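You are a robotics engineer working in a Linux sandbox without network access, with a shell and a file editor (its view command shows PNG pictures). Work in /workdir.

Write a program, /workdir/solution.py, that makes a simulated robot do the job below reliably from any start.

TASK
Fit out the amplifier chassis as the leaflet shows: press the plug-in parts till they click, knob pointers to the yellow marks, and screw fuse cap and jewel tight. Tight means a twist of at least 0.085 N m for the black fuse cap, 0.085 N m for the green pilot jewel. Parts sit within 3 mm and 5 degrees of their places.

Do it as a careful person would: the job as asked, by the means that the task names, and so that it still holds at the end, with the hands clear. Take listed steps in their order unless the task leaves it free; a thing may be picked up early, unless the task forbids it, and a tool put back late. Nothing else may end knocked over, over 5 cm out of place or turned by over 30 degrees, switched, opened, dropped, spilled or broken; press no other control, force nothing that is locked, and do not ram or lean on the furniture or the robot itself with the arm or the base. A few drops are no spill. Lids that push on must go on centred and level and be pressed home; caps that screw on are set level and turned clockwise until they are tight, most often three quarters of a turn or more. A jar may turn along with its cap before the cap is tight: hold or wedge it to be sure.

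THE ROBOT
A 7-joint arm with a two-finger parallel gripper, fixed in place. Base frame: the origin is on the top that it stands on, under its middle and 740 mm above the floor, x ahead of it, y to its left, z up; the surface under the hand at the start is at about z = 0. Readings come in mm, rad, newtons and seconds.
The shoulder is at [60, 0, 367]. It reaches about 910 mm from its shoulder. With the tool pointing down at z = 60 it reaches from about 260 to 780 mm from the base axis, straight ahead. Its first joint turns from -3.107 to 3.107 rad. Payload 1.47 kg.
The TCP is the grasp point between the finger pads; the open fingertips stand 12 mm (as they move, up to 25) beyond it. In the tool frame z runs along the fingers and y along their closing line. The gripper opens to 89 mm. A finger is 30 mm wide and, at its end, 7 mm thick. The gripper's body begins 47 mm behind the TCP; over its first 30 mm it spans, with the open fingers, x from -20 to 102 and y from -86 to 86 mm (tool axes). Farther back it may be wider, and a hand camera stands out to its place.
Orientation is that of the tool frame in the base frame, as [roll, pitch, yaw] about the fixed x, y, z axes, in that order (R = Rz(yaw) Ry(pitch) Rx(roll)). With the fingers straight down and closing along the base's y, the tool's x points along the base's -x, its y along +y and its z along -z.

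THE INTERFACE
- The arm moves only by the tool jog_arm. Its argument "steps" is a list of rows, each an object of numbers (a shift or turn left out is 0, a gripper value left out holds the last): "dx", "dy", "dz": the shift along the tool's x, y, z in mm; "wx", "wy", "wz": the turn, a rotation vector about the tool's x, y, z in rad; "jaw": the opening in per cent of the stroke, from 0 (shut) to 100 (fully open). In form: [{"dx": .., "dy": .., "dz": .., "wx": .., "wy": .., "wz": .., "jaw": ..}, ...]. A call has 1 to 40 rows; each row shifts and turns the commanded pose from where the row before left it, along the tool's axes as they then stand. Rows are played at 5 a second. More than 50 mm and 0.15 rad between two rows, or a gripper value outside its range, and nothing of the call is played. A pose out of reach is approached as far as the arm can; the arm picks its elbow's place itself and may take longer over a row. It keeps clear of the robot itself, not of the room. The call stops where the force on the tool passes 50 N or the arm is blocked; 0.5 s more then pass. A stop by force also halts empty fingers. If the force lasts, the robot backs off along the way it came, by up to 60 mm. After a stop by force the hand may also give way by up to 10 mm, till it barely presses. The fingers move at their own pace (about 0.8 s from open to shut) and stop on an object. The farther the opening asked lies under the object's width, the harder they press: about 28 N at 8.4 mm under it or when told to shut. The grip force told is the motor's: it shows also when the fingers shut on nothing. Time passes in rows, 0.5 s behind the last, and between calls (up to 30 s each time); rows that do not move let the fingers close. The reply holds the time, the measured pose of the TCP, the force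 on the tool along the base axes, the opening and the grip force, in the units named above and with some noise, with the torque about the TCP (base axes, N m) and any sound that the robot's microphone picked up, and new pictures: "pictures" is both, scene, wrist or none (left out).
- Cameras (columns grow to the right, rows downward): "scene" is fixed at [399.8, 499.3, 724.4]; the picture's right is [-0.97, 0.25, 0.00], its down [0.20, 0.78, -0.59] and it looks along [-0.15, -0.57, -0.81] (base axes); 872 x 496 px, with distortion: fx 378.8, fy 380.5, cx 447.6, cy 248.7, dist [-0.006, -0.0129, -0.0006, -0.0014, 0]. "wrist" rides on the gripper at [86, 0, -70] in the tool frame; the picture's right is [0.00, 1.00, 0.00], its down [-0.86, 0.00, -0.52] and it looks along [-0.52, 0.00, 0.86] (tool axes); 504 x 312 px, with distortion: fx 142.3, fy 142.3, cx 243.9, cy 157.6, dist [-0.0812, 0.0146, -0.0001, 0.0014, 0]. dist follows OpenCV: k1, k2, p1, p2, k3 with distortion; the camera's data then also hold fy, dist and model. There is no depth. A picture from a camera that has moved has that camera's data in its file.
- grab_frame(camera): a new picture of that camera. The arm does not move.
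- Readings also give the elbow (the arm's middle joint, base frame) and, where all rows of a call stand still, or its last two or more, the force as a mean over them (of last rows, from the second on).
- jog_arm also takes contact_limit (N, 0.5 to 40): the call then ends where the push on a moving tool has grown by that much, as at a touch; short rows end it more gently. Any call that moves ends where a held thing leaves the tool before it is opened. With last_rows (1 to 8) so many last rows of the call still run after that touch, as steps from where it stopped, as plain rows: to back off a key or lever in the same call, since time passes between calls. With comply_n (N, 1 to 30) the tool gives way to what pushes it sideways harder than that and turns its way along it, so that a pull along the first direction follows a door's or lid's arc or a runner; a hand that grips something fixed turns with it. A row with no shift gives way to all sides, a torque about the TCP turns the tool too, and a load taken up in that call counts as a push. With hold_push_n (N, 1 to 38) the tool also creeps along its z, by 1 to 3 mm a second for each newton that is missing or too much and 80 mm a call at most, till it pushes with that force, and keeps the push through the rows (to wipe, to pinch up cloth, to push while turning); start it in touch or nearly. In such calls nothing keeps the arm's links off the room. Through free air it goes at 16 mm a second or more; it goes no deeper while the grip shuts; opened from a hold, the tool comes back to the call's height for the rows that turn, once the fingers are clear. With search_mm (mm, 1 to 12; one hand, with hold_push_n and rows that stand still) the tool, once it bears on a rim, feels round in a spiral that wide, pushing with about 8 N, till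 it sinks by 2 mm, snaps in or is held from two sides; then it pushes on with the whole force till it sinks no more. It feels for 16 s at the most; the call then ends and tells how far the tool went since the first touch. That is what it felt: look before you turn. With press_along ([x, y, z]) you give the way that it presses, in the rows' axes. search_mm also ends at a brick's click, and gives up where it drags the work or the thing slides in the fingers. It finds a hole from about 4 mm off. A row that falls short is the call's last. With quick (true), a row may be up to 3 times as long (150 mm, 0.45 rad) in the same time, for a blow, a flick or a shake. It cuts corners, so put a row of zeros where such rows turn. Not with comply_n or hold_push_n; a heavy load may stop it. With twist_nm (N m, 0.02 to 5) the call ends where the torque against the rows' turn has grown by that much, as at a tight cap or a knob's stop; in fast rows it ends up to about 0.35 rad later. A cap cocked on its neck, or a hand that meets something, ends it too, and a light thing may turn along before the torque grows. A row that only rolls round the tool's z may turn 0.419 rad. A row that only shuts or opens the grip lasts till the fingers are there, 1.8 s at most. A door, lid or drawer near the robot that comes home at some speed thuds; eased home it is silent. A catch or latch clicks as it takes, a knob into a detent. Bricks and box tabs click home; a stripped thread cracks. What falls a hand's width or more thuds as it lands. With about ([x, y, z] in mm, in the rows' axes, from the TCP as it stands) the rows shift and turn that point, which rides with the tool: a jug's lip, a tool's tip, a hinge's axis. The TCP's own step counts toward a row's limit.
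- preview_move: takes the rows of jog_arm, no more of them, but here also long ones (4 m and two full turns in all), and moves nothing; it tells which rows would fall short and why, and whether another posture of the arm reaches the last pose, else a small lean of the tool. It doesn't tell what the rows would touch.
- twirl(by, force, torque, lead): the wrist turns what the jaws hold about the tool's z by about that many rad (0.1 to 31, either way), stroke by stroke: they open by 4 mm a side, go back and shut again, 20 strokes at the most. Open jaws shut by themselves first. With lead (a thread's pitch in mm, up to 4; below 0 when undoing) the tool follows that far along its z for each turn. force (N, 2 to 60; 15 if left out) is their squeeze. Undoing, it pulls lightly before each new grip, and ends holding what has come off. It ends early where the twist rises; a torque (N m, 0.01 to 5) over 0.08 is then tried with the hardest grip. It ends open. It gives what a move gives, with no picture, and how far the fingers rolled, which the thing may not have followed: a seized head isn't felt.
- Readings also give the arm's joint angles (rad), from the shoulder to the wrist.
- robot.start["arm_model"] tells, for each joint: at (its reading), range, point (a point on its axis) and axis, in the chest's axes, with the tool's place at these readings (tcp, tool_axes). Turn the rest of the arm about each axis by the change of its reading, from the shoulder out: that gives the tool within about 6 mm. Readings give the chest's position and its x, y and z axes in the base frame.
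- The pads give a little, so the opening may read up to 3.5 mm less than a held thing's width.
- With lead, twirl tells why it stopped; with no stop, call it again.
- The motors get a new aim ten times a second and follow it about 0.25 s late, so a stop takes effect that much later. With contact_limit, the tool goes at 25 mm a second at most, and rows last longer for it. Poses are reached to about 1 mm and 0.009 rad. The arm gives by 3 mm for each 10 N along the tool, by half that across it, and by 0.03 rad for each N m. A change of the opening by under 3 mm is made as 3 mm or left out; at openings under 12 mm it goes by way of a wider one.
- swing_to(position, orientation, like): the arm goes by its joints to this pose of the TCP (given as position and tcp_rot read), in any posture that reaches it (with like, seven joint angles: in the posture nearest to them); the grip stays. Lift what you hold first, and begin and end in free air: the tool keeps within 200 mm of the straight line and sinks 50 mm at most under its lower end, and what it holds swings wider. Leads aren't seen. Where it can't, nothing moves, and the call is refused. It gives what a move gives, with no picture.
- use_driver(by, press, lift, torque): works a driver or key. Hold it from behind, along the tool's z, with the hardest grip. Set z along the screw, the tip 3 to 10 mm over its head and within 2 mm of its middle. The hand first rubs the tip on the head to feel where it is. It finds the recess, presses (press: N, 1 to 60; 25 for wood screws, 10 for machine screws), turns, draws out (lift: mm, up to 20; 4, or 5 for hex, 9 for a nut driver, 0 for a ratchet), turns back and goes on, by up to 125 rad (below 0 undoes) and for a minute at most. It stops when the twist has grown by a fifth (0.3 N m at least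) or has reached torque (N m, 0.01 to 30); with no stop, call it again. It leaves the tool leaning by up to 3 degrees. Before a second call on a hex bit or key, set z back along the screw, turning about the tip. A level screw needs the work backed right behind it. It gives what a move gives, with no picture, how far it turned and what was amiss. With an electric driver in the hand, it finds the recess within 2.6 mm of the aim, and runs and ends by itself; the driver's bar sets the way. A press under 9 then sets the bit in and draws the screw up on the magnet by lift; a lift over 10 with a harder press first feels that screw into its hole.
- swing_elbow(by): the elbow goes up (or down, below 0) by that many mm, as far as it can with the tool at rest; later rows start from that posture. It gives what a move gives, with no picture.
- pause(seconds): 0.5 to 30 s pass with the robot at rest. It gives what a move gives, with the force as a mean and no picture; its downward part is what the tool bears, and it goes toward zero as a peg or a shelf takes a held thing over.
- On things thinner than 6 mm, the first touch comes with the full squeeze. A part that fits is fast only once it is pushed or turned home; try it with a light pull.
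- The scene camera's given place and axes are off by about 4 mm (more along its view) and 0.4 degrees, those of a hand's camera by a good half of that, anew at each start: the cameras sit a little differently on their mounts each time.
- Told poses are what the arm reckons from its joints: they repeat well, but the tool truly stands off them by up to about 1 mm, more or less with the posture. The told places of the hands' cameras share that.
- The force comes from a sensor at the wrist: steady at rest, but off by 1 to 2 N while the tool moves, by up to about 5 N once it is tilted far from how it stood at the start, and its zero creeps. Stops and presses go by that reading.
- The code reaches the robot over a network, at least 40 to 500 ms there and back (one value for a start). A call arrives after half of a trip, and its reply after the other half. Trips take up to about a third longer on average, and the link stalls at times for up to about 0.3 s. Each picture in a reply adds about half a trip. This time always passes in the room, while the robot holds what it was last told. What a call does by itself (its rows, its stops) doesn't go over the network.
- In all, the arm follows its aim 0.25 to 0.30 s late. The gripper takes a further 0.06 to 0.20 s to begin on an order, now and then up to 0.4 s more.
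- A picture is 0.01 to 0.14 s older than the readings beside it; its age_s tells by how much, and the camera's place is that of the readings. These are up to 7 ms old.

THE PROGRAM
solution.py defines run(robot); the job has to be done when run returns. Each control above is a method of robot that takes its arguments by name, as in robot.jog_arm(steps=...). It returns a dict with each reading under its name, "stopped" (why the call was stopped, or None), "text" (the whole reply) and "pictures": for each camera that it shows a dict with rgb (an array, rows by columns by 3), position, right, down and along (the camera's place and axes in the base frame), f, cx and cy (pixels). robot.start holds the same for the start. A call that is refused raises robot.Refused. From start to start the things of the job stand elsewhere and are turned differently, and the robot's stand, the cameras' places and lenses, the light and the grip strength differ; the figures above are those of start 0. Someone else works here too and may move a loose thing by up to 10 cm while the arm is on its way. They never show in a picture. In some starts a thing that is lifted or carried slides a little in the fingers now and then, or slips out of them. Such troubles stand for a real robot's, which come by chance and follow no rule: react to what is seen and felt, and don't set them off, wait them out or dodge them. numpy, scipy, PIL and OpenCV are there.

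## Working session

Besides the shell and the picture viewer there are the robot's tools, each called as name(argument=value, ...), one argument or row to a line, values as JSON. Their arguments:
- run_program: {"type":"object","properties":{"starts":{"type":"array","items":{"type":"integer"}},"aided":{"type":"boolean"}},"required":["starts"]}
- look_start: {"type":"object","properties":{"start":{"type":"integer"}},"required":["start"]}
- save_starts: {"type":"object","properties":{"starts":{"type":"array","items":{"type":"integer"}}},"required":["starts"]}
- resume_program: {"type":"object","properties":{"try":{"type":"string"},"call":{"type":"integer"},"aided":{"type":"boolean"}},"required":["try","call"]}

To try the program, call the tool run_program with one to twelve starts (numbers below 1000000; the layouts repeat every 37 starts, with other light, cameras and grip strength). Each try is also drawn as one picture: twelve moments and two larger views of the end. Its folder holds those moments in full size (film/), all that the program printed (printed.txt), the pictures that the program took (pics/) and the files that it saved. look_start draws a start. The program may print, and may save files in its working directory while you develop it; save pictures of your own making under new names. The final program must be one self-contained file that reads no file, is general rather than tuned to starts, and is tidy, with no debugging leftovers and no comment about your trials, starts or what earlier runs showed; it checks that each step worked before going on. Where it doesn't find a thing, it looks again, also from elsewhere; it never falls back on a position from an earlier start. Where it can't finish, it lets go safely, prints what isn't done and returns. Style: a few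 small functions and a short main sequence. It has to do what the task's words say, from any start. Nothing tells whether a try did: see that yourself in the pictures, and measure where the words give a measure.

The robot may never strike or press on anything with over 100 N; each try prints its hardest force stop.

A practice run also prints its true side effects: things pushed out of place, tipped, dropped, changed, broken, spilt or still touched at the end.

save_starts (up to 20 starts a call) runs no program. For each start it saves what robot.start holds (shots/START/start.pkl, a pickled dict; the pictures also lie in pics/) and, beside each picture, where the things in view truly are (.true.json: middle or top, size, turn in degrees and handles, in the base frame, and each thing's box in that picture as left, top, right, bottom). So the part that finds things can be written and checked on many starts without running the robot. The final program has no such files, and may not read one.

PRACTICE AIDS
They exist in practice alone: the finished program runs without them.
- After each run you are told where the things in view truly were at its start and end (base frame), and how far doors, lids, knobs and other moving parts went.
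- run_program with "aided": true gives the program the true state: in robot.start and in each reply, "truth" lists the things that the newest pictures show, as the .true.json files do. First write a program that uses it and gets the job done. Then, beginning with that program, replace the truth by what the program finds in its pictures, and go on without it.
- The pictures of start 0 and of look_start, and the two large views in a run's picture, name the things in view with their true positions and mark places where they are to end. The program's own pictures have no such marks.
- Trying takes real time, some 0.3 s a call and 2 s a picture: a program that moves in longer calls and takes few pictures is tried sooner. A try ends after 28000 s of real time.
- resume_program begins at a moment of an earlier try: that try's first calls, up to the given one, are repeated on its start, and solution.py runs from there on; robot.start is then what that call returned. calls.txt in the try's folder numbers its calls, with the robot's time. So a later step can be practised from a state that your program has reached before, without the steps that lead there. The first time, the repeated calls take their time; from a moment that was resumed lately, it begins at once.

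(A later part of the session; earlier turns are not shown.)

```bash
cd /workdir; cat src/a_geom.py src/b_arm.py
```

```text
import base64
import functools
import io
import itertools
import lzma
from types import SimpleNamespace

import cv2
import numpy as np
from numpy.lib.stride_tricks import sliding_window_view
from scipy.optimize import least_squares
from scipy.spatial.transform import Rotation
from scipy.special import softmax

# ---------------------------------------------------------------- geometry

UP, SKEW = np.array([0.0, 0.0, 1.0]), np.array([0.61, 0.53, 0.59])
CHANCE = np.random.default_rng(0)


def vec(*values):
    return np.array(values, float)


def norm(v):
    return np.sqrt(dot(v, v))


def dot(a, b):
    return np.einsum("...i,...i->...", a, b)


def unit(v):
    return v / np.maximum(norm(v), 1e-9)[..., None]


def wrap(angle):
    return (angle + np.pi) % (2 * np.pi) - np.pi


def heading(angle):
    """The level unit vector at this angle from the base's x."""
    return np.stack([np.cos(angle), np.sin(angle), np.zeros(np.shape(angle))], -1)


def turn(axis, angle):
    """Rotation matrices about x, y or z (axis 0, 1 or 2)."""
    j, k = (axis + 1) % 3, (axis + 2) % 3
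    R = np.zeros(np.shape(angle) + (3, 3))
    R[..., axis, axis] = 1
    R[..., j, j] = R[..., k, k] = np.cos(angle)
    R[..., k, j], R[..., j, k] = np.sin(angle), -np.sin(angle)
    return R


def frame(z, x):
    """Rotation matrices with this z axis and an x axis as near as can be to x."""
    z = unit(z)
    x = unit(x - z * dot(x, z)[..., None])
    return np.stack(np.broadcast_arrays(x, np.cross(z, x), z), -1)


def rotvec(R):
    return Rotation.from_matrix(R).as_rotvec()


def rotation(v):
    return Rotation.from_rotvec(v).as_matrix()


def angle_between(a, b):
    return np.arctan2(norm(np.cross(a, b)), dot(a, b))


def grid(*axes):
    """All combinations of the values, one column for each axis."""
    return np.stack(np.meshgrid(*axes, indexing="ij"), -1).reshape(-1, len(axes)).astype(float)


def climb(score, starts, spread, rounds=10, tries=24):
    """Moves each row of starts to where score is highest nearby. Gives the rows and their scores."""
    x, rng = starts, np.random.default_rng(0)
    for shrink in np.geomspace(1, 0.08, rounds):
        steps = shrink * spread * rng.normal(size=(len(x), tries // 2, x.shape[1]))
        trials = x[:, None] + np.concatenate([steps, -steps, 0 * steps[:, :1]], 1)
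        scores = score(trials)
        best = np.take_along_axis(trials, np.argsort(-scores)[:, :4, None], 1)
        x = vec(0.5, 0.25, 0.15, 0.1) @ best
    return x, score(x[:, None])[:, 0]


class Place:
    """A level frame on the table."""

    def __init__(self, x, y, yaw):
        self.pose, self.R = vec(x, y, yaw), turn(2, yaw)

    def at(self, *local):
        return self.put(vec(*local))

    def put(self, points):
        return vec(*self.pose[:2], 0) + points @ self.R.T

    def take(self, points):
        return (points - vec(*self.pose[:2], 0)) @ self.R

    def box(self, centre, half):
        return Box(self.at(*centre), half, self.R)


class Box:
    def __init__(self, centre, half, R=np.eye(3)):
        self.centre, self.half, self.R = np.asarray(centre, float), np.asarray(half, float), R

    def distance(self, points):
        d = np.abs((points - self.centre) @ self.R) - self.half
        return norm(np.maximum(d, 0)) + np.minimum(d.max(-1), 0)

    def hull(self):
        return self.centre + (grid(*[np.linspace(-1, 1, 9)] * 3) * self.half) @ self.R.T


class Cylinder:
    def __init__(self, foot, axis, length, radius):
        self.centre, self.axis = foot + axis * length / 2, axis
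        self.half = vec(radius, length / 2)

    def distance(self, points):
        offset = points - self.centre
        along = offset @ self.axis
        a = np.sqrt(np.maximum(dot(offset, offset) - along ** 2, 0)) - self.half[0]
        b = np.abs(along) - self.half[1]
        return np.hypot(np.maximum(a, 0), np.maximum(b, 0)) + np.minimum(np.maximum(a, b), 0)

    def hull(self):
        rim = self.half[0] * heading(np.arange(16) * np.pi / 8) @ frame(self.axis, SKEW).T
        return self.centre + np.concatenate([rim - self.half[1] * self.axis, rim + self.half[1] * self.axis])


def clearance(balls, solids, far=40.0):
    """Least gap between sets of balls (..., n, [x, y, z, radius]) and the solids."""
    points, radii = balls[..., :3].reshape(-1, *balls.shape[-2:-1], 3), balls[..., 3].reshape(-1, balls.shape[-2])
    gap = np.full(radii.shape[0], float(far))
    low, high, reach = points.min(0, initial=1e4), points.max(0, initial=-1e4), radii.max(0, initial=0) + far
    for solid in solids:
        near = norm(np.clip(solid.centre, low, high) - solid.centre) < norm(solid.half) + reach
        if near.any():
            gap = np.minimum(gap, (solid.distance(points[:, near]) - radii[:, near]).min(-1))
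    return gap.reshape(balls.shape[:-2])


def carried(balls, p, R):
    """Balls given in a frame, placed at the poses (p, R) of that frame."""
    points = p[..., None, :] + balls[:, :3] @ np.swapaxes(R, -1, -2)
    return np.concatenate([points, np.broadcast_to(balls[:, 3:], points.shape[:-1] + (1,))], -1)


# ---------------------------------------------------------------- the robot's shape and motion

SHOULDER = vec(60, 0, 367)
UPPER_ARM, FOREARM, WRIST = vec(52.5, 0, 293), vec(-77.5, 0, 342.5), vec(-76, 0, 247)
STAND = [Box((5, 40, 85), (135, 170, 15)), Cylinder(vec(0, 0, 0), UP, 70, 110),
         Cylinder(vec(60, 0, 100), UP, 12, 64), Cylinder(vec(60, 0, 100), UP, 190, 48)]
TABLE = Box((0, 0, -50), (2000, 2000, 50))
POSTS = [Cylinder(vec(-100, 170, 100), UP, 900, 35), Cylinder(vec(60, 0, 100), UP, 190, 62)]
JOINT_GIVE, TOOL_GIVE = 1e-6 * vec(0.7, 1.2, 1.5, 1.1, 1.0, 0.9, 1.2), 0.26  # rad for each N mm, mm for each N
FULL_OPENING = 88.9
NOTHING = np.zeros((0, 4))
PAD_WIDTH, PAD_LENGTH = 30.0, 37.0


def fingertip(opening):
    """How far the fingertips stand beyond the TCP."""
    return np.sqrt(55.0 ** 2 - (opening / 2 - 9) ** 2) - 30


@functools.cache
def hand_balls(opening):
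    """The gripper and its camera as balls in the tool frame."""
    y, z = opening / 2, fingertip(opening)
    finger = [grid(np.linspace(-11.5, 11.5, 5), [y + 3.5], z - 3.5 - vec(0, 6, 13, 21, 29, 37), [3.5]),
              grid([-4, 4], [y + 9.5], [z - 12], [4.5]), grid([-3, 3], [y + 12], [z - 21], [6]),
              grid([0], [y + 13], [z - 31], [9]), grid([-8, 8], [y + 11], [z - 47], [8]),
              grid([0], [y + 19], [z - 44], [9]), grid([0], [y + 26], [z - 59], [9]),
              grid([0], [0.75 * y + 46], [-40 - 0.72 * y], [11])]
    body = [grid([-7, 6, 19], np.linspace(-41, 41, 5), [-61], [13]), grid([3, 13], [-31, 0, 31], [-84], [23]),
            grid([-7, 13], [-31, 0, 31], [-106], [23]), grid([0], [-12, 12], [-135, -160], [40]),
            grid([-46], [-12, 12], [-97, -113], [16]), grid([93], [0], [-85], [20]),
            grid([66], [0], [-104], [12]), grid([0], [0], [-200, -240], [48])]
    finger = np.concatenate(finger)
    return np.concatenate([finger, finger * (1, -1, 1, 1)] + body)


def hand_clearance(opening, p, R, solids, far=40.0):
    """The gap between the hand and the solids at each of many poses."""
    return np.concatenate([clearance(carried(hand_balls(opening), p[i:i + 400], R[i:i + 400]), solids, far)
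                           for i in range(0, len(p) + 1, 400)])


def forward(q):
    """The tool's pose, and the arm's links as balls, at joint angles q."""
    R3 = turn(2, q[..., 0]) @ turn(1, q[..., 1]) @ turn(2, q[..., 2])
    R4 = R3 @ turn(1, q[..., 3])
    R6 = R4 @ turn(2, q[..., 4]) @ turn(1, q[..., 5])
    elbow = SHOULDER + R3 @ UPPER_ARM
    wrist = elbow + R4 @ FOREARM
    links = [carried(grid([0], [0], [-100], [62]), elbow, R3), carried(grid([0], [-45, 45], [0], [58]), elbow, R3),
             carried(grid([0], [0], [-260, -180, -100], [52]), wrist, R4),
             carried(grid([0], [-40, 40], [0], [50]), wrist, R6)]
    return wrist + R6 @ WRIST, R6 @ turn(2, q[..., 6] + np.pi), np.concatenate(links, -2)


def postures(p, R, limits, q7=np.linspace(-2.95, 2.95, 60)):
    """All joint angles that give this tool pose, over a range of angles of the last joint."""
    R6 = R @ turn(2, -q7 - np.pi)
    span = p - R6 @ WRIST - SHOULDER
    d, l1, l2 = norm(span), norm(UPPER_ARM), norm(FOREARM)
    sx, sz = dot(span, R6[..., 0]), dot(span, R6[..., 2])
    with np.errstate(invalid="ignore"):
        q4 = np.arccos((d * d - l1 * l1 - l2 * l2) / (2 * l1 * l2))
        q4 += np.arctan2(UPPER_ARM[0], UPPER_ARM[2]) - np.arctan2(FOREARM[0], FOREARM[2])
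        span4 = FOREARM + turn(1, -q4) @ UPPER_ARM
        spread = np.arccos(span4[:, 2] / np.hypot(sx, sz))
    found = []
    for side in (1, -1):
        q6 = wrap(-np.arctan2(sx, sz) - side * spread)
        R5 = R6 @ turn(1, -q6)
        q5 = wrap(np.arctan2(0, span4[:, 0]) - np.arctan2(dot(span, R5[..., 1]), dot(span, R5[..., 0])))
        R3 = R5 @ turn(2, -q5) @ turn(1, -q4)
        q1, q3 = np.arctan2(R3[:, 1, 2], R3[:, 0, 2]), np.arctan2(R3[:, 2, 1], -R3[:, 2, 0])
        q2 = np.arccos(np.clip(R3[:, 2, 2], -1, 1))
        found += [np.stack([q1, q2, q3, q4, q5, q6, q7], 1),
                  np.stack([wrap(q1 + np.pi), -q2, wrap(q3 + np.pi), q4, q5, q6, q7], 1)]
    q = np.concatenate(found)
    return q[((q > limits[0] + 0.06) & (q < limits[1] - 0.06)).all(1)]


def jacobian(q):
    """How the tool's place (in units of 300 mm) and turn follow from the joints."""
    p, R, _ = forward(np.concatenate([q[..., None, :], q[..., None, :] + 1e-4 * np.eye(7)], -2))
    W = R[..., 1:, :, :] @ np.swapaxes(R[..., :1, :, :], -1, -2)
    spin = np.stack([W[..., 2, 1], W[..., 0, 2], W[..., 1, 0]], -1)
    return np.swapaxes(np.concatenate([(p[..., 1:, :] - p[..., :1, :]) / 300, spin], -1), -1, -2) / 1e-4


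def row(shift, spin):
    return dict(zip(("dx", "dy", "dz", "wx", "wy", "wz"), map(float, [*shift, *spin])))


class Trouble(Exception):
    """A step did not go as planned."""


class Arm:
    def __init__(self, robot):
        self.robot = robot
        self.limits = np.array(robot.start["arm_model"]["range"]).T
        self.load, self.bias, self.barred = NOTHING, np.zeros(6), []
        self.clicked = self.bumped = False
        self.note(robot.start)

    def note(self, reply):
        self.reply, self.q = reply, vec(*reply["joint angles"])
        self.p, self.R = vec(*reply["position"]), Rotation.from_euler("xyz", reply["tcp_rot"]).as_matrix()
        self.opening, self.wrench = reply["opening"], np.r_[reply["contact_force"], reply["ft_torque"]]
        self.force, self.torque = np.split(self.wrench - self.bias, 2)
        self.clicked |= "snap" in reply.get("heard", "")
        self.bumped |= "passed its limit" in (reply["stopped"] or "")
        if "out of reach" in reply.get("text", ""):
            self.barred.append((self.p, self.R))
        return reply

    def jog(self, rows, **options):
        return self.note(self.robot.jog_arm(steps=rows, **options))

    def line(self, p, R=None, step=30.0, rest=0, **options):
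        """Moves the tool straight to a pose, by step mm a row, and rests there for some rows."""
        R = self.R if R is None else R
        spin = rotvec(self.R.T @ R)
        n = int(np.clip(np.ceil(max(norm(p - self.p) / step, norm(spin) / 0.12)), 1, 40 - rest))
        rows = [row((p - self.p) / n @ self.R @ rotation(spin * i / n), spin / n) for i in range(n)]
        return self.jog(rows + [{}] * rest, **options)

    def go(self, p, R=None, step=30.0):
        """Moves the tool straight to a pose in free air and checks that it got there."""
        for _ in range(2):
            if self.line(p, R, step, rest=1)["stopped"]:
                raise Trouble(f"the arm {self.reply['stopped']}")
            if norm(self.p - p) < 2:
                return
        raise Trouble("the arm fell short")

    def bear(self, force, p, R):
        """Pushes straight down with about this force while the tool stays over the pose (p, R).
        The joints give under a load, and not only upward, so their aim is set against that."""
        J = jacobian(self.q) * vec(300, 300, 300, 1, 1, 1)[:, None]
        excess = self.force * (UP if force and self.opening < 2.5 else 1) - force * UP
        aim = ((J * JOINT_GIVE) @ J[:3].T + TOOL_GIVE * np.eye(6, 3)) @ excess
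        aim += 0.7 * np.r_[(p - self.p) * (1, 1, 0), rotvec(R @ self.R.T)]
        return self.jog([row(aim[:3] @ self.R, aim[3:] @ self.R), {}, {}])

    def pushing(self, force):
        """The options of a call that keeps a downward push."""
        return dict(hold_push_n=force, press_along=(-UP @ self.R).tolist())

    def roll(self, angle, centre, step, rest=0, **options):
        """Turns the tool about the upright through centre, by step rad a row, and rests for some rows."""
        count, pivot = int(np.ceil(abs(angle) / step)), (centre - self.p) * (1, 1, 0) @ self.R
        return self.jog([row(0 * UP, UP @ self.R * angle / count)] * count + [{}] * rest, about=pivot.tolist(), **options)

    def ease(self):
        """Takes a push off."""
        for _ in range(3):
            if norm(self.force) > 3:
                self.bear(0, self.p, self.R)

    def tare(self):
        """Takes the force and torque that show now, with nothing touched, for zero."""
        self.bias, self.force, self.torque = self.wrench, np.zeros(3), np.zeros(3)

    def twist(self, centre):
        """The torque on the tool about the upright through centre."""
        return self.torque[2] + np.cross(self.p - centre, self.force)[2] / 1000

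    def jaws(self, opening):
        return self.jog([{"jaw": float(np.clip(100 * opening / FULL_OPENING, 0, 100))}])

    def body_clearance(self, q, solids, opening):
        """Gaps of the hand with its load, and of the links, to the solids and to the robot itself."""
        p, R, links = forward(q)
        hand = carried(np.concatenate([hand_balls(opening)[::2], hand_balls(opening)[-40:], self.load]), p, R)
        bulge = SHOULDER + (turn(2, q[..., :1]) @ vec(0, 30, -95))
        to_shoulder = (np.minimum(norm(hand[..., :3] - SHOULDER) - 103, norm(hand[..., :3] - bulge) - 124)
                       - hand[..., 3]).min(-1)
        to_forearm = (norm(hand[..., -40:, None, :3] - links[..., None, :5, :3])
                      - hand[..., -40:, None, 3] - links[..., None, :5, 3]).min((-1, -2))
        own = np.minimum(np.minimum(to_shoulder, to_forearm), clearance(hand, STAND + POSTS))
        return clearance(hand, solids + [TABLE]), np.minimum(clearance(links, solids + STAND + POSTS[:1] + [TABLE]), own + 15)

    def posture_for(self, poses, solids, opening):
        """Joint angles at the first pose from which the arm can run through the others, and their cost."""
        path = [postures(*poses[0], self.limits)]
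        if not len(path[0]) or any(norm(p - at) < 40 and norm(R - axes).max() < 0.3
                                   for p, R in poses for at, axes in self.barred):
            return None, np.inf
        cost = 0.12 * np.abs(path[0] - self.q).sum(1)
        for p, R in poses[1:]:
            nearby = postures(p, R, self.limits)
            if not len(nearby):
                return None, np.inf
            jump = norm(path[-1][:, None] - nearby)
            path.append(nearby[jump.argmin(1)])
            cost += jump.min(1) ** 2 + 10 * (jump.min(1) > 1.0)
        path = np.array(path)
        margin = np.minimum(path - self.limits[0], self.limits[1] - path).min((0, 2))
        weakest = np.linalg.svd(jacobian(path), compute_uv=False)[..., -1].min(0)
        gap = self.body_clearance(path, solids, opening)[1].min(0)
        elbow = forward(path)[2][..., 1:3, 2].mean((0, 2))
        cost += 4 * np.maximum(0.4 - margin, 0) + 20 * np.maximum(0.15 - weakest, 0) + (660 - elbow) / 200
        cost += (40 - gap) / 30 + 10 * (gap < 15)
        return (path[0, cost.argmin()], cost.min()) if cost.min() < 10 else (None, np.inf)

    def route(self, goal, solids):
        """Joint waypoints to the goal along which nothing is touched; none if there is no such way."""
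        ends = self.body_clearance(np.array([self.q, goal]), solids, self.opening)
        t = np.linspace(0, 1, 13)[:, None]

        def free(a, b):
            q = a[..., None, :] + t * (b - a)[..., None, :]
            hand, links = self.body_clearance(q, solids, self.opening)
            away = np.minimum(norm(q - self.q), norm(q - goal))
            need = np.minimum(25, np.clip(ends[0].min() - 1, 0, 9) + 40 * away)
            p, R, _ = forward(q)
            upturn = R[..., 2, 2].max(-1) - R[..., [0, -1], 2, 2].max(-1)
            stray = norm(p - p[..., :1, :] - t * (p[..., -1:, :] - p[..., :1, :])).max(-1)
            sink = np.minimum(p[..., 0, 2], p[..., -1, 2]) - p[..., 2].min(-1)
            tame = (stray < 170) & (sink < 40) & (upturn < 0.25) & (R[..., 2, 2].max(-1) < -0.1)
            return tame & ((hand > need) & (links > min(ends[1].min() - 1, 25))).all(-1)

        if free(self.q, goal):
            return [goal]
        for spread in np.repeat([0.12, 0.25, 0.45, 0.7], 2):
            for share in (vec(0.5), vec(0.2, 0.8), vec(0.05, 0.5, 0.95)):
                bend = spread * (CHANCE.normal(size=(40, 1, 7)) + 0.4 * CHANCE.normal(size=(40, len(share), 7)))
                vias = np.clip(self.q + share[:, None] * (goal - self.q) + bend, *(self.limits + [[0.1], [-0.1]]))
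                ways = np.concatenate([np.tile(self.q, (40, 1, 1)), vias, np.tile(goal, (40, 1, 1))], 1)
                for i in range(len(share) + 1):
                    ways = ways[free(ways[:, i], ways[:, i + 1])] if len(ways) else ways
                if len(ways):
                    return list(min(ways, key=lambda way: norm(np.diff(way, axis=0)).sum())[1:])
        return []

    def leg(self, q, splits=3):
        """Goes straight by the joints to a posture, in pieces if it is refused as a whole. Tells whether it did."""
        p, R, _ = forward(q)
        try:
            self.note(self.robot.swing_to(position=p.tolist(), like=q.tolist(),
                                          orientation=Rotation.from_matrix(R).as_euler("xyz").tolist()))
        except self.robot.Refused:
            return splits > 0 and self.leg((self.q + q) / 2, splits - 1) and self.leg(q, splits - 1)
        if self.reply["stopped"]:
            raise Trouble(f"the arm {self.reply['stopped']}")
        return True

    def retreat(self):
        """Lifts the hand out of close quarters, to where it is easily turned."""
        outward = (self.p - SHOULDER) * (1, 1, 0)
        self.line(self.p + 60 * UP, step=15, contact_limit=10)
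        self.line(vec(*self.p[:2], 340) + unit(outward) * (np.clip(norm(outward), 330, 600) - norm(outward)))

    def swing(self, goal, solids):
        """Goes to a posture, round the solids. Tells whether it did."""
        for _ in range(3):
            way = self.route(goal, solids)
            if way and all(map(self.leg, way)):
                return True
            if self.p[2] < 320:
                self.retreat()
            elif not way:
                break
        return False
```

```bash
cd /workdir; cat src/j_job.py
```

```text
# ---------------------------------------------------------------- the work

TIGHT, ATTEMPTS = 0.085, 10
SILENT = CAPACITOR, CARTRIDGE


class Seat:
    """Where a part belongs: its socket, the height of its foot when it is home and that under which it has entered,
    and the push that it is given in the fingers."""

    def __init__(self, kind, socket, home, entered, push):
        self.kind, self.socket, self.home, self.entered, self.push = kind, socket, home, entered, push
        self.part, self.clicked = None, False


LEAFLET = [(OUTPUT_VALVE, OUTPUTS, 53.5, 60.5, 26), (RECTIFIER_VALVE, [RECTIFIER], 53.5, 60.5, 26),
           (CAPACITOR, CLAMPS, 51.6, 61, 12), (PREAMP_VALVE, PREAMPS, 52.4, 58.7, 26), (CAN, PREAMPS, 51.1, 55.5, 8),
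           (LINK_PLUG, [LINK], 52.5, 58.5, 26), (CARTRIDGE, [FUSE], 51.5, 57, 0), (FUSE_CAP, [FUSE], 61.0, 67.5, 0),
           (BULB, [PILOT], 52.1, 59, 26), (JEWEL, [PILOT], 56.8, 61.5, 0), (KNOB, SHAFTS, 54.1, 63, 0)]


class Job:
    def __init__(self, robot):
        self.arm = Arm(robot)
        self.scene = Scene(self.arm)
        self.seats = [Seat(kind, socket, *heights) for kind, sockets, *heights in LEAFLET for socket in sockets]
        self.failures, self.taken, self.way_out = 0, None, None

    def whim(self):
        """A chance amount that makes the plans differ after failures."""
        return CHANCE.uniform(0, 0.7 * self.failures)

    def survey(self):
        self.arm.bumped = False
        self.scene.survey([seat.kind for seat in self.seats if not seat.part])

    def foot(self, seat):
        return self.scene.bench.chassis.at(*seat.socket, seat.home)

    # ---- taking and putting down

    def come_over(self, hold, p, R, q=None):
        """Brings the hand right above a pose."""
        solids = self.scene.solids()
        q = hold.reach(self.arm, p, R, solids)[0] if q is None else q
        if q is None or not self.arm.swing(q, solids + [AIRSPACE]):
            raise Trouble("there is no free way for the arm")
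        self.way_out = hold, p, R
        self.arm.go(hold.descent(p)[1], R)
        self.arm.tare()

    def come_away(self):
        """Lifts the hand straight up, and back to where it came from."""
        hold, p, _ = self.way_out
        top, above, _ = hold.descent(p)
        self.arm.ease()
        if self.arm.p[2] < above[2] - 3:
            self.arm.go(vec(*self.arm.p[:2], above[2]), step=6)
        self.arm.go(top)
        self.way_out = None

    def touch_down(self, p, R):
        """Lowers the hand gently until it touches. Gives how far over p that was."""
        self.arm.line(p - 4 * UP, R, step=1.5, contact_limit=2.5)
        return self.arm.p[2] - p[2]

    def take(self, part, hold, p, R):
        arm = self.arm
        arm.jaws(hold.opening)
        self.come_over(hold, p, R)
        if not self.scene.still_there(part):
            raise Trouble(f"the {part.kind.name} has moved")
        arm.line(p + 18 * UP, R, step=5, rest=1, contact_limit=5)
        if not arm.reply["stopped"]:
            arm.line(p, R, step=2, contact_limit=5)
        if arm.p[2] > p[2] + 2.5:
            raise Trouble(f"the fingers met something at the {part.kind.name}")
        arm.jaws(0)
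        if not max(hold.width - 9, 2.5) < arm.opening < hold.width + 4:
            raise Trouble(f"the fingers didn't get the {part.kind.name}")
        self.scene.loose.remove(part)
        self.taken, arm.load = (part, hold, p, R), hold.load()
        self.come_away()

    def release(self):
        self.arm.jaws(self.way_out[0].opening)

    def let_go(self):
        self.arm.ease()
        self.taken, self.arm.load = None, NOTHING
        self.release()

    def put(self, part, hold, p, R, anyhow=False):
        """Puts the held part down, where it will rest as given."""
        self.come_over(hold, p, R)
        if self.scene.bench.level(part.middle) > part.at(0)[2] + 4 and part.axis[2] > 0.99:
            self.enter(p, R, 4)
        elif self.touch_down(p, R) > 14 and not anyhow:
            raise Trouble("something is in the way on the table")
        self.let_go()
        self.scene.loose.append(part)
        self.come_away()

    def move(self, part):
        """Puts a part down in the open, upright if that is safe. Tells whether there was a way."""
        solids = self.scene.solids(part)
        spots = self.scene.bench.free_spots(part.middle, solids)
        spots = sorted(spots, key=lambda spot: self.whim())
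        plan = plan_move(self.arm, part, True, spots, solids, self.whim)
        if plan[0] > 4:
            detour = plan_move(self.arm, part, False, spots, solids, self.whim)
            plan = detour if detour[0] + 1 < plan[0] else plan
        if plan[0] == np.inf:
            return None
        _, hold, take, put, goal = plan
        self.take(part, hold, *take)
        self.put(goal, hold, *put)
        return goal

    def fetch(self, seat):
        """Takes a part for the seat from above, standing one up first if need be."""
        scene = self.scene
        if not any(part.kind is seat.kind for part in scene.loose):
            self.survey()
        choice = [part for part in scene.loose if part.kind is seat.kind]
        if not choice:
            raise Trouble(f"no {seat.kind.name} is to be seen")
        part = max(choice, key=lambda part: min(part.sureness, 0.3) * 4 + part.axis[2] + 2 * self.whim())
        for _ in range(5):
            part = scene.examine(part)
            if part.axis[2] > 0.97 and (plan := plan_fit(self.arm, part, self.foot(seat), scene.solids(part), self.whim)):
                return self.take(part, plan[0], *plan[1])
            part = self.move(part) or self.make_room(part)
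        raise Trouble(f"the {seat.kind.name} won't stand up")

    def make_room(self, part):
        """Moves the nearest neighbour of a part that can't be taken."""
        gaps = [(clearance(other.balls(), part.solids(), 99), other) for other in self.scene.loose if other is not part]
        for gap, other in sorted(gaps, key=lambda pair: pair[0]):
            if gap < 70 and self.move(self.scene.examine(other)):
                return min(self.scene.loose, key=lambda known: norm(known.middle - part.middle) + 99 * (known.kind is not part.kind))
        raise Trouble(f"the hand can't get at the {part.kind.name}")

    # ---- at the sockets

    def come_to_socket(self, seat, hold, p, R, q=None):
        """Brings the hand above a pose at a socket. Gives by how much a picture from there shifts the socket."""
        self.come_over(hold, p, R, q)
        chassis, marks = fit_chassis([self.scene.snap()], self.scene.bench.chassis)
        shift = chassis.at(*seat.socket, seat.home) - self.foot(seat)
        shift *= marks > max(4, 1.5 * norm(shift))
        self.arm.go(hold.descent(p + shift)[1], R)
        return shift

    def enter(self, p, R, play, push=0):
        """Lowers the held part toward p, feeling for the hole if it stops over that by more than play, and pushes it
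        in. Tells whether it went in; if not, it is left resting where it last touched."""
        arm, arm.clicked = self.arm, False
        for tries, offset in enumerate([0 * UP, *2.5 * heading(CHANCE.uniform(0, 7) + vec(0, 2, 1, 3) * np.pi / 2)]):
            if tries:
                arm.ease()
                arm.go(vec(*arm.p[:2], max(arm.p[2] + 4, p[2] + 22)), R, step=6)
                arm.go(vec(*(p + offset)[:2], arm.p[2]))
            if self.touch_down(p + offset, R) > play:
                arm.jog([{}] * 8, search_mm=3, **arm.pushing(11))
            if arm.p[2] < p[2] + play:
                self.bear_down(push, arm.p, R)
            if arm.clicked or arm.p[2] < p[2] + (3.5 if push > 20 else play):
                return True
        return False

    def bear_down(self, most, p, R):
        """Pushes harder and harder over a pose, until there is a click."""
        arm = self.arm
        for _ in range(12):
            if arm.clicked or arm.force[2] > most - 2:
                break
            arm.bear(min(arm.force[2] + 7, most), p, R)

    def insert(self, seat):
        """Sets the held part into its socket and lets go."""
        arm, hold, axes = self.arm, self.taken[1], turn(2, ROLLS)
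        ways = placements(arm, hold, self.foot(seat), axes, self.scene.solids())
        if not ways:
            raise Trouble("the hand can't get at the socket")
        p, R = hold.on(self.foot(seat), axes[min(ways[:4], key=lambda i: self.whim())])
        if not self.enter(p + self.come_to_socket(seat, hold, p, R), R, seat.entered - seat.home, seat.push):
            raise Trouble(f"the {seat.kind.name} doesn't enter its socket")
        self.let_go()
        seat.part, seat.clicked = Part(seat.kind, self.foot(seat) + UP * seat.kind.length / 2), arm.clicked
        self.scene.fitted.append(seat.part)
        self.come_away()

    def unseat(self, seat, why):
        """Gives a part up as loose again."""
        self.scene.fitted.remove(seat.part)
        self.scene.loose.append(seat.part)
        seat.part = None
        raise Trouble(f"the {seat.kind.name} {why}")

    def fail(self, seat, why):
        """Reports a fault of a part in its socket. Now and then it is given up, to be set in anew."""
        if self.failures % 3 == 2:
            self.unseat(seat, why)
        raise Trouble(f"the {seat.kind.name} {why}")

    def feel_top(self, seat):
        """Sets the shut fingertips on a part in its socket. Gives the tool's pose for when it is home."""
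        hold, q, p, R, _ = plan_stroke(self.arm, seat.kind, self.foot(seat), 0, self.scene.solids(seat.part), self.whim)
        height = (seat.kind.corners @ vec(1, np.tan(angle_between(R[:, 2], -UP)))).max()
        p = self.foot(seat) + UP * height - fingertip(0) * R[:, 2]
        self.arm.jaws(0)
        self.come_over(hold, p, R, q)
        if not -2.5 < self.touch_down(p, R) < (5 if seat.push > 20 else seat.entered - seat.home + 2):
            self.unseat(seat, "is not in its socket")
        return p, R

    def press(self, seat):
        """Presses a part home, no harder than it takes to click."""
        arm, (p, R) = self.arm, self.feel_top(seat)
        arm.clicked, was_down = False, arm.p[2] < p[2] + 0.8
        self.bear_down(15 if seat.kind in SILENT else 46, p, R)
        seat.clicked = arm.clicked or arm.p[2] < p[2] + 1.5 and (was_down or seat.kind in SILENT)
        self.come_away()
        if not seat.clicked:
            self.fail(seat, "doesn't go home")

    def come_to_turn(self, seat, angle):
        """Brings the open fingers down round a part in its socket. Gives the stroke by which they can turn it:
        the tool's pose at the beginning, the centre, and as much of the angle as there is room for."""
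        hold, q, p, R, angle = plan_stroke(self.arm, seat.kind, self.foot(seat), angle, self.scene.solids(seat.part), self.whim)
        self.arm.jaws(hold.opening)
        shift = self.come_to_socket(seat, hold, p, R, q)
        self.arm.line(p + shift, R, step=4, contact_limit=5)
        if norm(self.arm.p - p - shift) > 3:
            raise Trouble(f"the fingers met something at the {seat.kind.name}")
        return SimpleNamespace(p=p + shift, R=R, centre=self.foot(seat) + shift, angle=angle)

    def grip(self, seat, stroke, turned=0.0):
        """Turns the open fingers so far into a stroke and takes hold of the part in its socket."""
        arm, spin = self.arm, turn(2, turned)
        if abs(back := rotvec(spin @ stroke.R @ arm.R.T)[2]) > 0.1:
            arm.roll(back, stroke.centre, 0.14)
        arm.go(stroke.centre + spin @ (stroke.p - stroke.centre), spin @ stroke.R)
        arm.tare()
        arm.jaws(0)
        if abs(arm.opening - self.way_out[0].width) > 4:
            self.unseat(seat, "is not in its socket")

    def tighten(self, stroke):
        """Turns the held cap on by small steps. Tells whether it came to resist with more than the twist asked for."""
        twists = [0, 0]
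        for step in range(int(min(abs(stroke.angle), 0.8) / 0.02)):
            self.arm.roll(-0.02, stroke.centre, 0.02, rest=2)
            twists.append(self.arm.twist(stroke.centre))
            if np.mean(twists[-3:]) > TIGHT + 0.04:
                return True
            if step > 8 and np.mean(twists[-8:]) < 0.025:
                break
        return False

    def screw(self, seat):
        """Screws a cap on, stroke by stroke, until it is tight, and checks that it is down."""
        arm, stroke, tight = self.arm, self.come_to_turn(seat, -2.0), False
        for _ in range(int(11 * np.pi / abs(stroke.angle))):
            self.grip(seat, stroke)
            if arm.roll(stroke.angle, stroke.centre, 0.08, twist_nm=0.07, **arm.pushing(4))["stopped"]:
                self.release()
                self.grip(seat, stroke)
                tight = self.tighten(stroke)
            self.release()
            if tight:
                break
        self.come_away()
        p, _ = self.feel_top(seat)
        down = arm.p[2] < p[2] + 1.8
        self.come_away()
        if not (tight and down):
            self.fail(seat, "jams" if tight else "doesn't take the thread")

    def align(self, seat):
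        """Turns a knob until its pointer is at the mark."""
        arm, stroke = self.arm, self.come_to_turn(seat, 2.0)
        for _ in range(5 + int(4 / stroke.angle)):
            angle = self.scene.pointer(stroke.centre + UP * (KNOB.length + 1.8))
            if abs(angle) < np.radians(1.5):
                return self.come_away()
            angle, turned = np.clip(angle, -stroke.angle, stroke.angle), rotvec(arm.R @ stroke.R.T)[2]
            self.grip(seat, stroke, np.clip(turned, max(-angle, 0), stroke.angle - max(angle, 0)))
            arm.roll(angle, stroke.centre, 0.12, rest=2, twist_nm=0.12)
            self.release()
        self.fail(seat, "doesn't follow the fingers")

    # ---- the steps

    def recover(self):
        """After trouble: gets the hand clear and empty, putting a held part back where it was."""
        arm = self.arm
        arm.ease()
        if self.taken and arm.jog([{}] * 3)["opening"] < 2.5:
            part = self.taken[0]
            self.scene.loose.append(Part(part.kind, arm.p * (1, 1, 0) + UP * part.kind.radius, heading(0)))
            self.taken, arm.load = None, NOTHING
        if self.way_out:
            if not self.taken and arm.opening > 2.5:
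                self.let_go()
            self.come_away()
        if self.taken:
            self.put(*self.taken, anyhow=True)

    def fit(self, seat):
        """One step of the leaflet, tried again after trouble. Tells whether it is done."""
        for self.failures in range(ATTEMPTS):
            try:
                self.recover()
                if not self.scene.bench or self.arm.bumped or self.failures % 4 == 3:
                    self.survey()
                if not seat.part:
                    self.fetch(seat)
                    self.insert(seat)
                if seat.kind is KNOB and not seat.clicked:
                    self.align(seat)
                if not seat.clicked:
                    (self.screw if seat.kind in (FUSE_CAP, JEWEL) else self.press)(seat)
                return True
            except Trouble as trouble:
                print(f"Trouble with the {seat.kind.name}: {trouble}.")
        return False


def run(robot):
    job = Job(robot)
    left = list(itertools.dropwhile(job.fit, job.seats))
    try:
        job.recover()
    except Trouble as trouble:
        print(f"The hand could not be cleared: {trouble}.")
    print("Not done: " + ", ".join(seat.kind.name for seat in left) if left else "The chassis is fitted out.")
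```

```bash
cd /workdir; cat src/h_plan.py src/i_shop.py
```

```text
# ---------------------------------------------------------------- choosing holds

TRANSIT = 235.0
LEANS = 0, -7, 7, -14, 14, -22, 22, -30, 30
ROLLS = np.arange(24) * np.pi / 12


class Hold(SimpleNamespace):
    """Poses p, R of the tool in the frame of a part of some kind whose foot is at the origin and whose axis is z.
    width is what the jaws will find, opening theirs on the way in, and risk tells how poor each hold is."""

    def __getitem__(self, index):
        return Hold(**{name: value[index] if np.ndim(value) else value for name, value in vars(self).items()})

    def on(self, foot, axes):
        """The tool's poses for a part with this foot and these axes."""
        return foot + dot(axes, self.p[..., None, :]), axes @ self.R

    def load(self):
        """The held part as balls in the tool frame."""
        return carried(Part(self.kind, UP * self.kind.length / 2).balls(), -self.p @ self.R, self.R.T)

    def descent(self, p):
        """The points by which the TCP comes down to p: one in easy reach over everything, one right above p, and p."""
        outward = (p - SHOULDER) * (1, 1, 0)
        easier = np.clip(np.clip(norm(outward), 190, 680) - norm(outward), -80, 50)
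        return p + UP * (TRANSIT - p[..., 2:]) + unit(outward) * easier[..., None], p + self.kind.rise * UP, p

    def gap(self, p, R, solids):
        """Clearance of the hand at these poses, shut or open, and on its way down to them."""
        shape, p, R = p.shape[:-1], p.reshape(-1, 3), R.reshape(-1, 3, 3)
        gap, (top, above, _) = np.full(len(p), 12.0), self.descent(p)
        path = [p, p + 15 * UP, above, above + (top - above) / 4, above + (top - above) / 2]
        for opening, at in [(self.opening, at) for at in path] + [(round(np.min(self.width)), p)]:
            live = gap > -2
            gap[live] = np.minimum(gap[live], hand_clearance(opening, at[live], R[live], solids + [TABLE], 12))
        return gap.reshape(shape)

    def reach(self, arm, p, R, solids, further=()):
        """The posture in which to begin the way down to a pose and on through further ones, and its cost."""
        return arm.posture_for([(at, R) for at in self.descent(p)] + list(further), solids, self.opening)

    def centred(self, part, p, R, solids):
        """A tight pose shifted and turned a little to where the fingers have most room, and their clearance."""
        def room(x):
            at, turned = p + x * (1, 1, 0), turn(2, x[..., 2]) @ R
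            own = hand_clearance(self.opening, at, turned, part.solids())
            return np.minimum(self.gap(at, turned, solids), own + 1) - 0.15 * norm(x * (1, 1, 20))

        x = climb(room, np.zeros((1, 3)), vec(1.2, 1.2, 0.04), 8, 20)[0][0]
        p, R = p + x * (1, 1, 0), turn(2, x[2]) @ R
        return p, R, self.gap(p, R, solids)

    def clear_of_part(self):
        own = Part(self.kind, UP * self.kind.length / 2).solids()
        return self[hand_clearance(self.opening, self.p, self.R, own) > 2]


def holds_across(kind, leans, shifts, heights, margin):
    """Holds that close across the part's axis. The fingers lean from it, with the camera on the upper side if
    the lean is positive, and their tips stand at a shift from it and a height over the foot."""
    lean, shift, height = grid(np.radians(leans), shifts, heights).T
    tips, R = np.c_[shift, 0 * shift, height], turn(1, np.pi + lean)
    levels = np.arange(0.25, kind.length, 0.5)
    radii = np.interp(levels, *kind.corners.T)
    points = np.outer(levels, UP) + vec(0, 0.55, -0.55)[:, None, None] * np.outer(radii, (1, 0, 0))
    x, z = (np.float32(np.tensordot(axis, points, (1, 2)) - dot(tips, axis)[:, None, None]) for axis in (R[..., 0], R[..., 2]))
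    inset = np.minimum(PAD_WIDTH / 2 - np.abs(x), np.minimum(-z, z + PAD_LENGTH))
    widest = (((inset > -2) * np.float32(radii)).max(2) * vec(1, 0.83, 0.83)).max(1)
    touch = (inset[:, 0] > 1.5) & (radii > widest[:, None] - 0.9)
    risk = 12 / (touch.sum(1) + 4) + 0.25 * np.maximum(8 - (inset[:, 0] * touch).max(1), 0) + 0.13 * (12 - margin)
    risk += 0.015 * np.abs(touch @ (levels - kind.length / 2)) / np.maximum(touch.sum(1), 1)
    holds = Hold(kind=kind, opening=2 * kind.radius + margin, p=tips - fingertip(2 * widest)[:, None] * R[:, :, 2], R=R,
                 width=2 * widest, risk=risk, shift=shift, height=height)
    return holds[touch.any(1) & (widest > 0.72 * kind.radius)].clear_of_part()


def holds_endwise(kind, margin):
    """Holds from end to end, askew by up to 24 degrees."""
    ends = kind.corners[[1, -2], 1]
    flip, skew, shift, depth = grid([0, np.pi], np.radians(np.arange(-24, 25, 4)), np.arange(-8, 9, 2),
                                    np.arange(4 - 0.8 * ends.min(), kind.radius, 3)).T
    R = frame(vec(-1, 0, 0), vec(0, 1, 0)) @ turn(2, flip + skew)
    width = kind.length * np.cos(skew) + ends.sum() * np.abs(np.sin(skew))
    p = UP * kind.length / 2 + shift[:, None] * R[:, :, 0] + (depth - fingertip(width))[:, None] * R[:, :, 2]
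    inset = np.minimum(depth + 0.8 * ends.min(), PAD_WIDTH / 2 - np.abs(shift) - kind.length / 2 * np.abs(np.sin(skew)))
    risk = 1 + 0.25 * np.maximum(8 - inset, 0) + 2 * np.abs(skew) + 0.1 * (14 - margin)
    holds = Hold(kind=kind, opening=min(kind.length + margin, FULL_OPENING), p=p, R=R, width=width, risk=risk)
    return holds[(inset > 1.5) & (width < holds.opening - 5)]


@functools.cache
def fitting_holds(kind, lean):
    """Sets of holds from above, or with this lean, in which a part can be fitted."""
    sets = [holds_across(kind, [lean], np.arange(-7.5, 8, 2.5), kind.grip + vec(0, 2, 4, 6), margin) for margin in (12, 6)]
    for holds in sets:
        holds.risk += 0.12 * np.abs(holds.shift) + 0.1 * (holds.height - kind.grip)
    return sets


@functools.cache
def moving_holds(kind, upright):
    """Sets of holds in which a part can be put down, upright or lying. Each tells the tilt at which it is let go,
    from which it settles, and the height of its foot then."""
    leans = np.outer([1, -1], [0, 15, 25, 33, 40, 47, 54, 62, 75, 90, 105, 120, 130, 140, 150]).ravel()
    sets = [holds_across(kind, leans, np.arange(-12.5, 13, 2.5), np.linspace(-4, kind.length + 4, 15), margin)
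            for margin in (12, 6)] + [holds_endwise(kind, margin) for margin in (14, 8) if not upright]
    slack = max(np.arctan2(kind.corners[1, 1], kind.length / 2) - 0.38, 0) if upright else 0.35
    for holds in (sets := [holds for holds in sets if len(holds.p)]):
        options = []
        for off in slack * np.linspace(-1, 1, 9):
            for tilt in [off] if upright else [kind.tilt + off, -kind.tilt - off]:
                axes = turn(1, tilt)
                foot = UP * (kind.drop(axes[:, 2]) - axes[2, 2] * kind.length / 2)
                p, R = holds.on(foot, axes)
                gap = hand_clearance(holds.opening, p, R, [TABLE])
                fall = np.clip(2.5 - gap, 0, 12 * slack)
                risk = strain(R, gap + fall + 1) / 2 + 0.3 * fall + 1.5 * abs(off)
                options.append([risk, 0 * fall + tilt, foot[2] + fall])
        options = np.array(options)
        risk, holds.tilt, holds.rest = np.take_along_axis(options, options[:, :1].argmin(0)[None], 0)[0]
        holds.risk += risk
    return [holds[holds.risk < 5] for holds in sets if (holds.risk < 5).any()]


def strain(R, gap):
    """How risky a pose of the hand is, by its tilt and its clearance."""
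    return np.where((gap > 1.2) & (R[..., 2, 2] < -0.33), 1.5 * (1 + R[..., 2, 2]) ** 2 + 4 / (np.maximum(gap, 0) + 0.5), np.inf)


def pickups(arm, part, sets, solids, whim):
    """Yields ways to take a part where it is, about the safest first: risk, hold and the tool's pose."""
    axes, found = frame(part.axis, UP + SKEW / 1000) @ turn(2, ROLLS), []
    for holds in sets:
        p, R = holds.on(part.at(0), axes[:, None])
        rolls, index = np.nonzero((R[..., 2, 2] < -0.33) & (np.abs(R[..., 2, 1]) < 0.3))
        p, R = p[rolls, index], R[rolls, index]
        gap = holds.gap(p, R, solids)
        risk = holds.risk[index] + strain(R, np.maximum(gap, 1.3)) + np.maximum(1.3 - gap, 0) + 8 * np.abs(R[:, 2, 1])
        risk[gap < (1.2 if part.axis[2] > 0.9 else -2)] = np.inf
        found += [(risk[i], holds[index[i]], p[i], R[i], gap[i])
                  for i in thinned(R.reshape(-1, 9), -risk, 0.15, 30) if risk[i] < 9]
    for risk, hold, p, R, gap in sorted(found, key=lambda way: way[0] + whim()):
        if hold.reach(arm, p, R, solids)[0] is not None:
            if gap < 3 and part.axis[2] < 0.9:
                p, R, gap = hold.centred(part, p, R, solids)
            if gap > 1.2:
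                yield risk, hold, p, R


def placements(arm, hold, feet, axes, solids):
    """Of some poses of a held part, the indices of those that the hand can give it, best first."""
    p, R = hold.on(feet, axes)
    risk = strain(R, hold.gap(p, R, solids))
    for i in np.flatnonzero(risk < np.inf):
        risk[i] += hold.reach(arm, p[i], R[i], solids)[1] / 3
    return [i for i in risk.argsort() if risk[i] < np.inf]


def set_downs(arm, hold, spots, solids):
    """Yields, for each spot where it can be done, the part as it will rest there, and the tool's pose."""
    kind, axes = hold.kind, turn(2, ROLLS[::2]) @ turn(1, hold.tilt)
    for spot in spots:
        feet = spot + UP * hold.rest - axes[..., 2] * (1, 1, 0) * kind.length / 2
        for i in placements(arm, hold, feet, axes, solids)[:1]:
            axis = UP if abs(hold.tilt) < 1 else unit(axes[i, :, 2] * (1, 1, 0)) * np.sin(kind.tilt) + UP * np.cos(kind.tilt)
            yield Part(kind, spot + UP * kind.drop(axis), axis), *hold.on(feet[i], axes[i])


def plan_move(arm, part, upright, spots, solids, whim):
    """The safest way to put a part down at a free spot, upright or so that it can be stood up next.
    Gives the risk, the hold, the tool's poses for taking and for putting down, and the part as it will be."""
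    for risk, hold, *take in itertools.islice(pickups(arm, part, moving_holds(part.kind, upright), solids, whim), 5):
        for goal, *put in itertools.islice(set_downs(arm, hold, spots, solids), 3):
            sequel = 0 if upright else plan_move(arm, goal, True, spots, solids, whim)[0]
            if sequel < np.inf:
                return max(risk, sequel), hold, take, put, goal
    return (np.inf,)


def plan_fit(arm, part, foot, solids, whim):
    """The safest way to take an upright part such that it can be set with its foot at this point:
    the hold and the tool's pose, or None."""
    for lean in LEANS:
        sets = []
        for holds in fitting_holds(part.kind, lean):
            p, R = holds.on(foot, turn(2, ROLLS[::2, None]))
            risk = strain(R, holds.gap(p, R, solids))
            for row, i in enumerate(risk.argmin(1)):
                if risk[row, i] < np.inf and holds.reach(arm, p[row, i], R[row, i], solids)[0] is None:
                    risk[row] = np.inf
            sets.append(Hold(**vars(holds) | {"risk": holds.risk + np.sort(risk, 0)[:2].mean(0)}))
        for _, hold, *take in itertools.islice(pickups(arm, part, sets, solids, whim), 4):
            if placements(arm, hold, foot, turn(2, ROLLS), solids):
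                return hold, take
    return None


def plan_stroke(arm, kind, foot, angle, solids, whim):
    """How to turn a part in its socket by this angle, or by as much of it as there is room for: the hold,
    the posture in which to come down, the tool's pose at the beginning, and the angle."""
    ways = []
    for lean, share in itertools.product(LEANS, (1, 0.6, 0.35, 0.2)):
        cost = 0.05 * abs(lean) + 1 / share
        if any(way[0] < cost + 4 for way in ways):
            continue
        axes = turn(2, ROLLS[:, None] + np.linspace(0, share * angle, 5))
        holds = fitting_holds(kind, lean)[0]
        holds = holds[np.argsort(holds.risk + 0.2 * np.abs(holds.shift))[:12]]
        p, R = holds.on(foot, axes[:, :, None])
        risk = holds.risk + strain(R, holds.gap(p, R, solids)).max(1)
        for row, i in enumerate(risk.argmin(1)):
            if risk[row, i] < risk.min() + 1.5:
                start, *further = zip(p[row, :, i], R[row, :, i])
                q, effort = holds[i].reach(arm, *start, solids, further)
                if q is not None:
                    ways.append((cost + risk[row, i] + effort / 3 + whim(), holds[i], q, *start, share * angle))
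    if not ways:
        raise Trouble(f"there is no room to turn the {kind.name}")
    return min(ways, key=lambda way: way[0])[1:]

# ---------------------------------------------------------------- knowing where things are

AIRSPACE = Box((0, 0, 55), (2000, 2000, 55))
DOUBTFUL, SURE = 0.08, 0.22


def patch_round(centre, radius):
    points = grid(*[np.arange(-radius, radius + 1, 5)] * 2, [0])
    return centre * (1, 1, 0) + points[norm(points) <= radius]


class Scene:
    """What is known of the table, and the looking that keeps it true."""

    def __init__(self, arm):
        self.arm, self.mount = arm, np.zeros(6)
        self.first = View(arm.robot.start["pictures"]["wrist"])
        self.camera_p, self.camera_R = (self.first.told_p - arm.p) @ arm.R, arm.R.T @ self.first.told_R
        self.mask(self.first)
        self.bench, self.loose, self.fitted = None, [], []

    def solids(self, *but):
        parts = [part for part in self.loose + self.fitted if part not in but]
        return self.bench.solids + self.bench.sockets + STAND + [solid for part in parts for solid in part.solids()]

    def mask(self, view):
        arm = self.arm
        view.hide(carried(np.r_[hand_balls(arm.opening), arm.load], arm.p, arm.R))
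        view.clear[int(view.project(arm.p + arm.R @ vec(31, 0, -48))[1]):] = 0
        for solid in STAND:
            view.clear[view.outline(solid.hull(), 2)] = 0
        return view

    def snap(self):
        return self.mask(View(self.arm.robot.grab_frame(camera="wrist")["pictures"]["wrist"], self.mount))

    def look(self, sights, solids, facing=None):
        """A view from the first of the sights (camera's place, target) that the arm can get to, or None.
        facing is about the way in which the top of the picture has to point."""
        arm = self.arm
        for camera, target in sights:
            R = frame(target - camera, heading(ROLLS[::2])) @ turn(1, np.radians(16))
            p = camera - R @ self.camera_p
            free = (hand_clearance(arm.opening, p, R, solids) > 8) & (R[:, 2, 2] < -0.2)
            free &= facing is None or R[:, :, 0] @ facing > 0.75
            ways = [arm.posture_for([pose], solids, arm.opening) for pose in zip(p[free], R[free])]
            for q, cost in sorted(ways, key=lambda way: way[1])[:2]:
                if q is not None and arm.swing(q, solids):
                    return self.snap()
        return None

    def look_down(self, camera, target, solids, facing=None):
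        """A view from this place or, failing that, from one beside it."""
        offsets = grid([0, -70, 70, -140, 140], [0, -70, 70, -140, 140], [0])
        return self.look([(camera + offset, target) for offset in sorted(offsets, key=norm)[:21]], solids, facing)

    def chassis_guesses(self):
        """Yields rough places of the chassis, the known one first, each with the views that gave it."""
        if self.bench:
            yield self.bench.chassis, []
        high = [self.first]
        for x, y in (330, 80), (330, -200), (250, 330), (450, 50):
            high += filter(None, [self.look_down(vec(x, y, 430), vec(x + 5, y, 0), [AIRSPACE])])
            if chassis := rough_chassis(high):
                yield chassis, high[1:]

    def find_chassis(self):
        """The chassis' place, the views that gave it and what to keep clear of.
        The views also tell how the camera sits on its mount."""
        for chassis, views in self.chassis_guesses():
            solids = [AIRSPACE, chassis.box((0, 330, 140), (260, 160, 140)),
                      chassis.box((0, 0, 0), (190, 100, 155 if self.fitted else 130))]
            views += filter(None, [self.look_down(chassis.at(x, 0, 260 if self.fitted else 235), chassis.at(0.9 * x, 0, DECK),
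                                                  solids, chassis.R @ heading(np.radians(facing)))
                                   for x, facing in ((-110, 90), (-70, -90), (40, 0), (90, 90))])
            chassis, marks = fit_chassis(views, chassis, (9, 4, 2.5), calibrate=not self.bench)
            if marks > (8 if self.bench else 15):
                self.mount = views[0].mount
                return chassis, views, solids
        raise Trouble("the chassis is not to be found")

    def survey(self, kinds):
        """Looks over the whole table for the bench and for loose parts of these kinds."""
        self.arm.jaws(FULL_OPENING)
        chassis, views, solids = self.find_chassis()
        for side, (x, y) in itertools.product((1, -1), ((130, 140), (300, 160), (460, 140), (460, -90), (340, 10), (230, -110))):
            x, y = vec(x, y) + CHANCE.uniform(-35, 35, 2) * bool(self.bench)
            target = chassis.at(side * (51 + 0.85 * x), 3 + 0.85 * y, 0)
            views += filter(None, [self.look_down(chassis.at(side * x, y, 240), target, solids)])
        if self.bench:
            for part in self.fitted:
                part.middle = chassis.put(self.bench.chassis.take(part.middle))
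        self.bench = Bench(views, chassis)
        search, area = Search(views, self.bench, self.fitted), chassis.put(grid(np.arange(-620, 620, 5), np.arange(-280, 300, 5), [0]))
        self.loose = [part for kind in KINDS if kind in kinds
                      for part in search.find(kind, kinds.count(kind), area) if part.sureness > 0]

    def close_views(self, part):
        """Two views of a part from opposite sides: from its ends if it lies."""
        lying, solids, views = abs(part.axis[2]) < 0.8, self.solids(part), []
        outward = part.axis if lying else part.middle - SHOULDER
        azimuth = np.arctan2(outward[1], outward[0]) + (0 if lying else np.pi / 2) + CHANCE.uniform(-0.2, 0.2)
        swerve, rise, distance = grid(np.radians([0, 25, -25, 50, -50, 80, -80]), np.radians([48, 62, 78]), [165, 215]).T
        order = np.argsort(np.abs(swerve) + rise + distance / 120)
        for side in (0, np.pi):
            sights = np.cos(rise)[:, None] * heading(azimuth + side + swerve) + np.outer(np.sin(rise), UP)
            rays = part.middle + sights[:, None] * np.arange(15, 160, 8.0)[:, None]
            seen = clearance(np.dstack([rays, 0 * rays[..., 0]]), solids) > 4
            cameras = part.middle + sights * distance[:, None]
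            views += filter(None, [self.look([(cameras[i], part.middle) for i in sorted(order, key=lambda i: not seen[i])],
                                             solids + [AIRSPACE])])
        return views

    def examine(self, guess):
        """Looks closely at a loose part and its neighbours. Gives the part as it is now, which may be elsewhere."""
        self.arm.jaws(FULL_OPENING)
        for _ in range(3):
            views = self.close_views(guess)
            if not views:
                raise Trouble(f"the camera can't get at the {guess.kind.name}")
            self.loose.remove(guess)
            search = Search(views, self.bench, self.fitted + self.loose)
            found = search.find(guess.kind, 1, patch_round(guess.middle, 25))
            if not found or found[0].sureness < SURE:
                search = Search(views, self.bench, self.fitted + self.loose)
                found = search.find(guess.kind, 1, patch_round(guess.middle, 140))
            if not found or found[0].sureness < DOUBTFUL:
                raise Trouble(f"the {guess.kind.name} is not where it was seen")
            part = found[0]
            steady = norm(part.middle - guess.middle) < 20 and abs(part.axis @ guess.axis) > 0.7
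            self.loose.append(guess := part)
            if steady:
                self.refresh_neighbours(part, views)
                return part
        raise Trouble(f"the {guess.kind.name} can't be made out")

    def refresh_neighbours(self, part, views):
        for i, other in enumerate(self.loose):
            if other is not part and clearance(other.balls(), part.solids(), 99) < 40:
                search = Search(views, self.bench, [known for known in self.fitted + self.loose if known is not other])
                found = search.find(other.kind, 1, patch_round(other.middle, 15))
                if found and found[0].sureness > SURE:
                    self.loose[i] = found[0]

    def still_there(self, part):
        """Whether a new picture agrees with a part's place, as far as it shows it."""
        now = Search([self.snap()], self.bench).rate(Part(part.kind, part.middle, part.axis))
        return now.sureness > -0.25

    def pointer(self, top):
        """The angle by which the knob with this top, right under the hand, has to turn to point at its mark."""
        view = self.snap()
        red = view.rgb[..., 0].astype(np.float32)

        def darkness(lines):
            along, across = heading(lines[..., 0]), heading(lines[..., 0] + np.pi / 2)
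            middle = top + 5.5 * along + lines[..., 1:] * across
            points = middle[..., None, :] + np.linspace(-3, 3, 13)[:, None] * along[..., None, :]
            left, line, right = (view.pick(red, points + offset * across[..., None, :]) for offset in (-1.5, 0, 1.5))
            return (1 - line / np.maximum(np.minimum(left, right), 1)).clip(-0.2).mean(-1)

        lines = grid(np.radians(np.arange(0, 360, 3)), np.arange(-2.5, 2.6, 0.25))
        best, contrast = climb(darkness, lines[[darkness(lines).argmax()]], vec(0.04, 0.2))
        if contrast[0] < 0.12:
            raise Trouble("the knob's pointer doesn't show")
        return wrap(self.bench.chassis.pose[2] + np.pi / 2 - best[0, 0])
```

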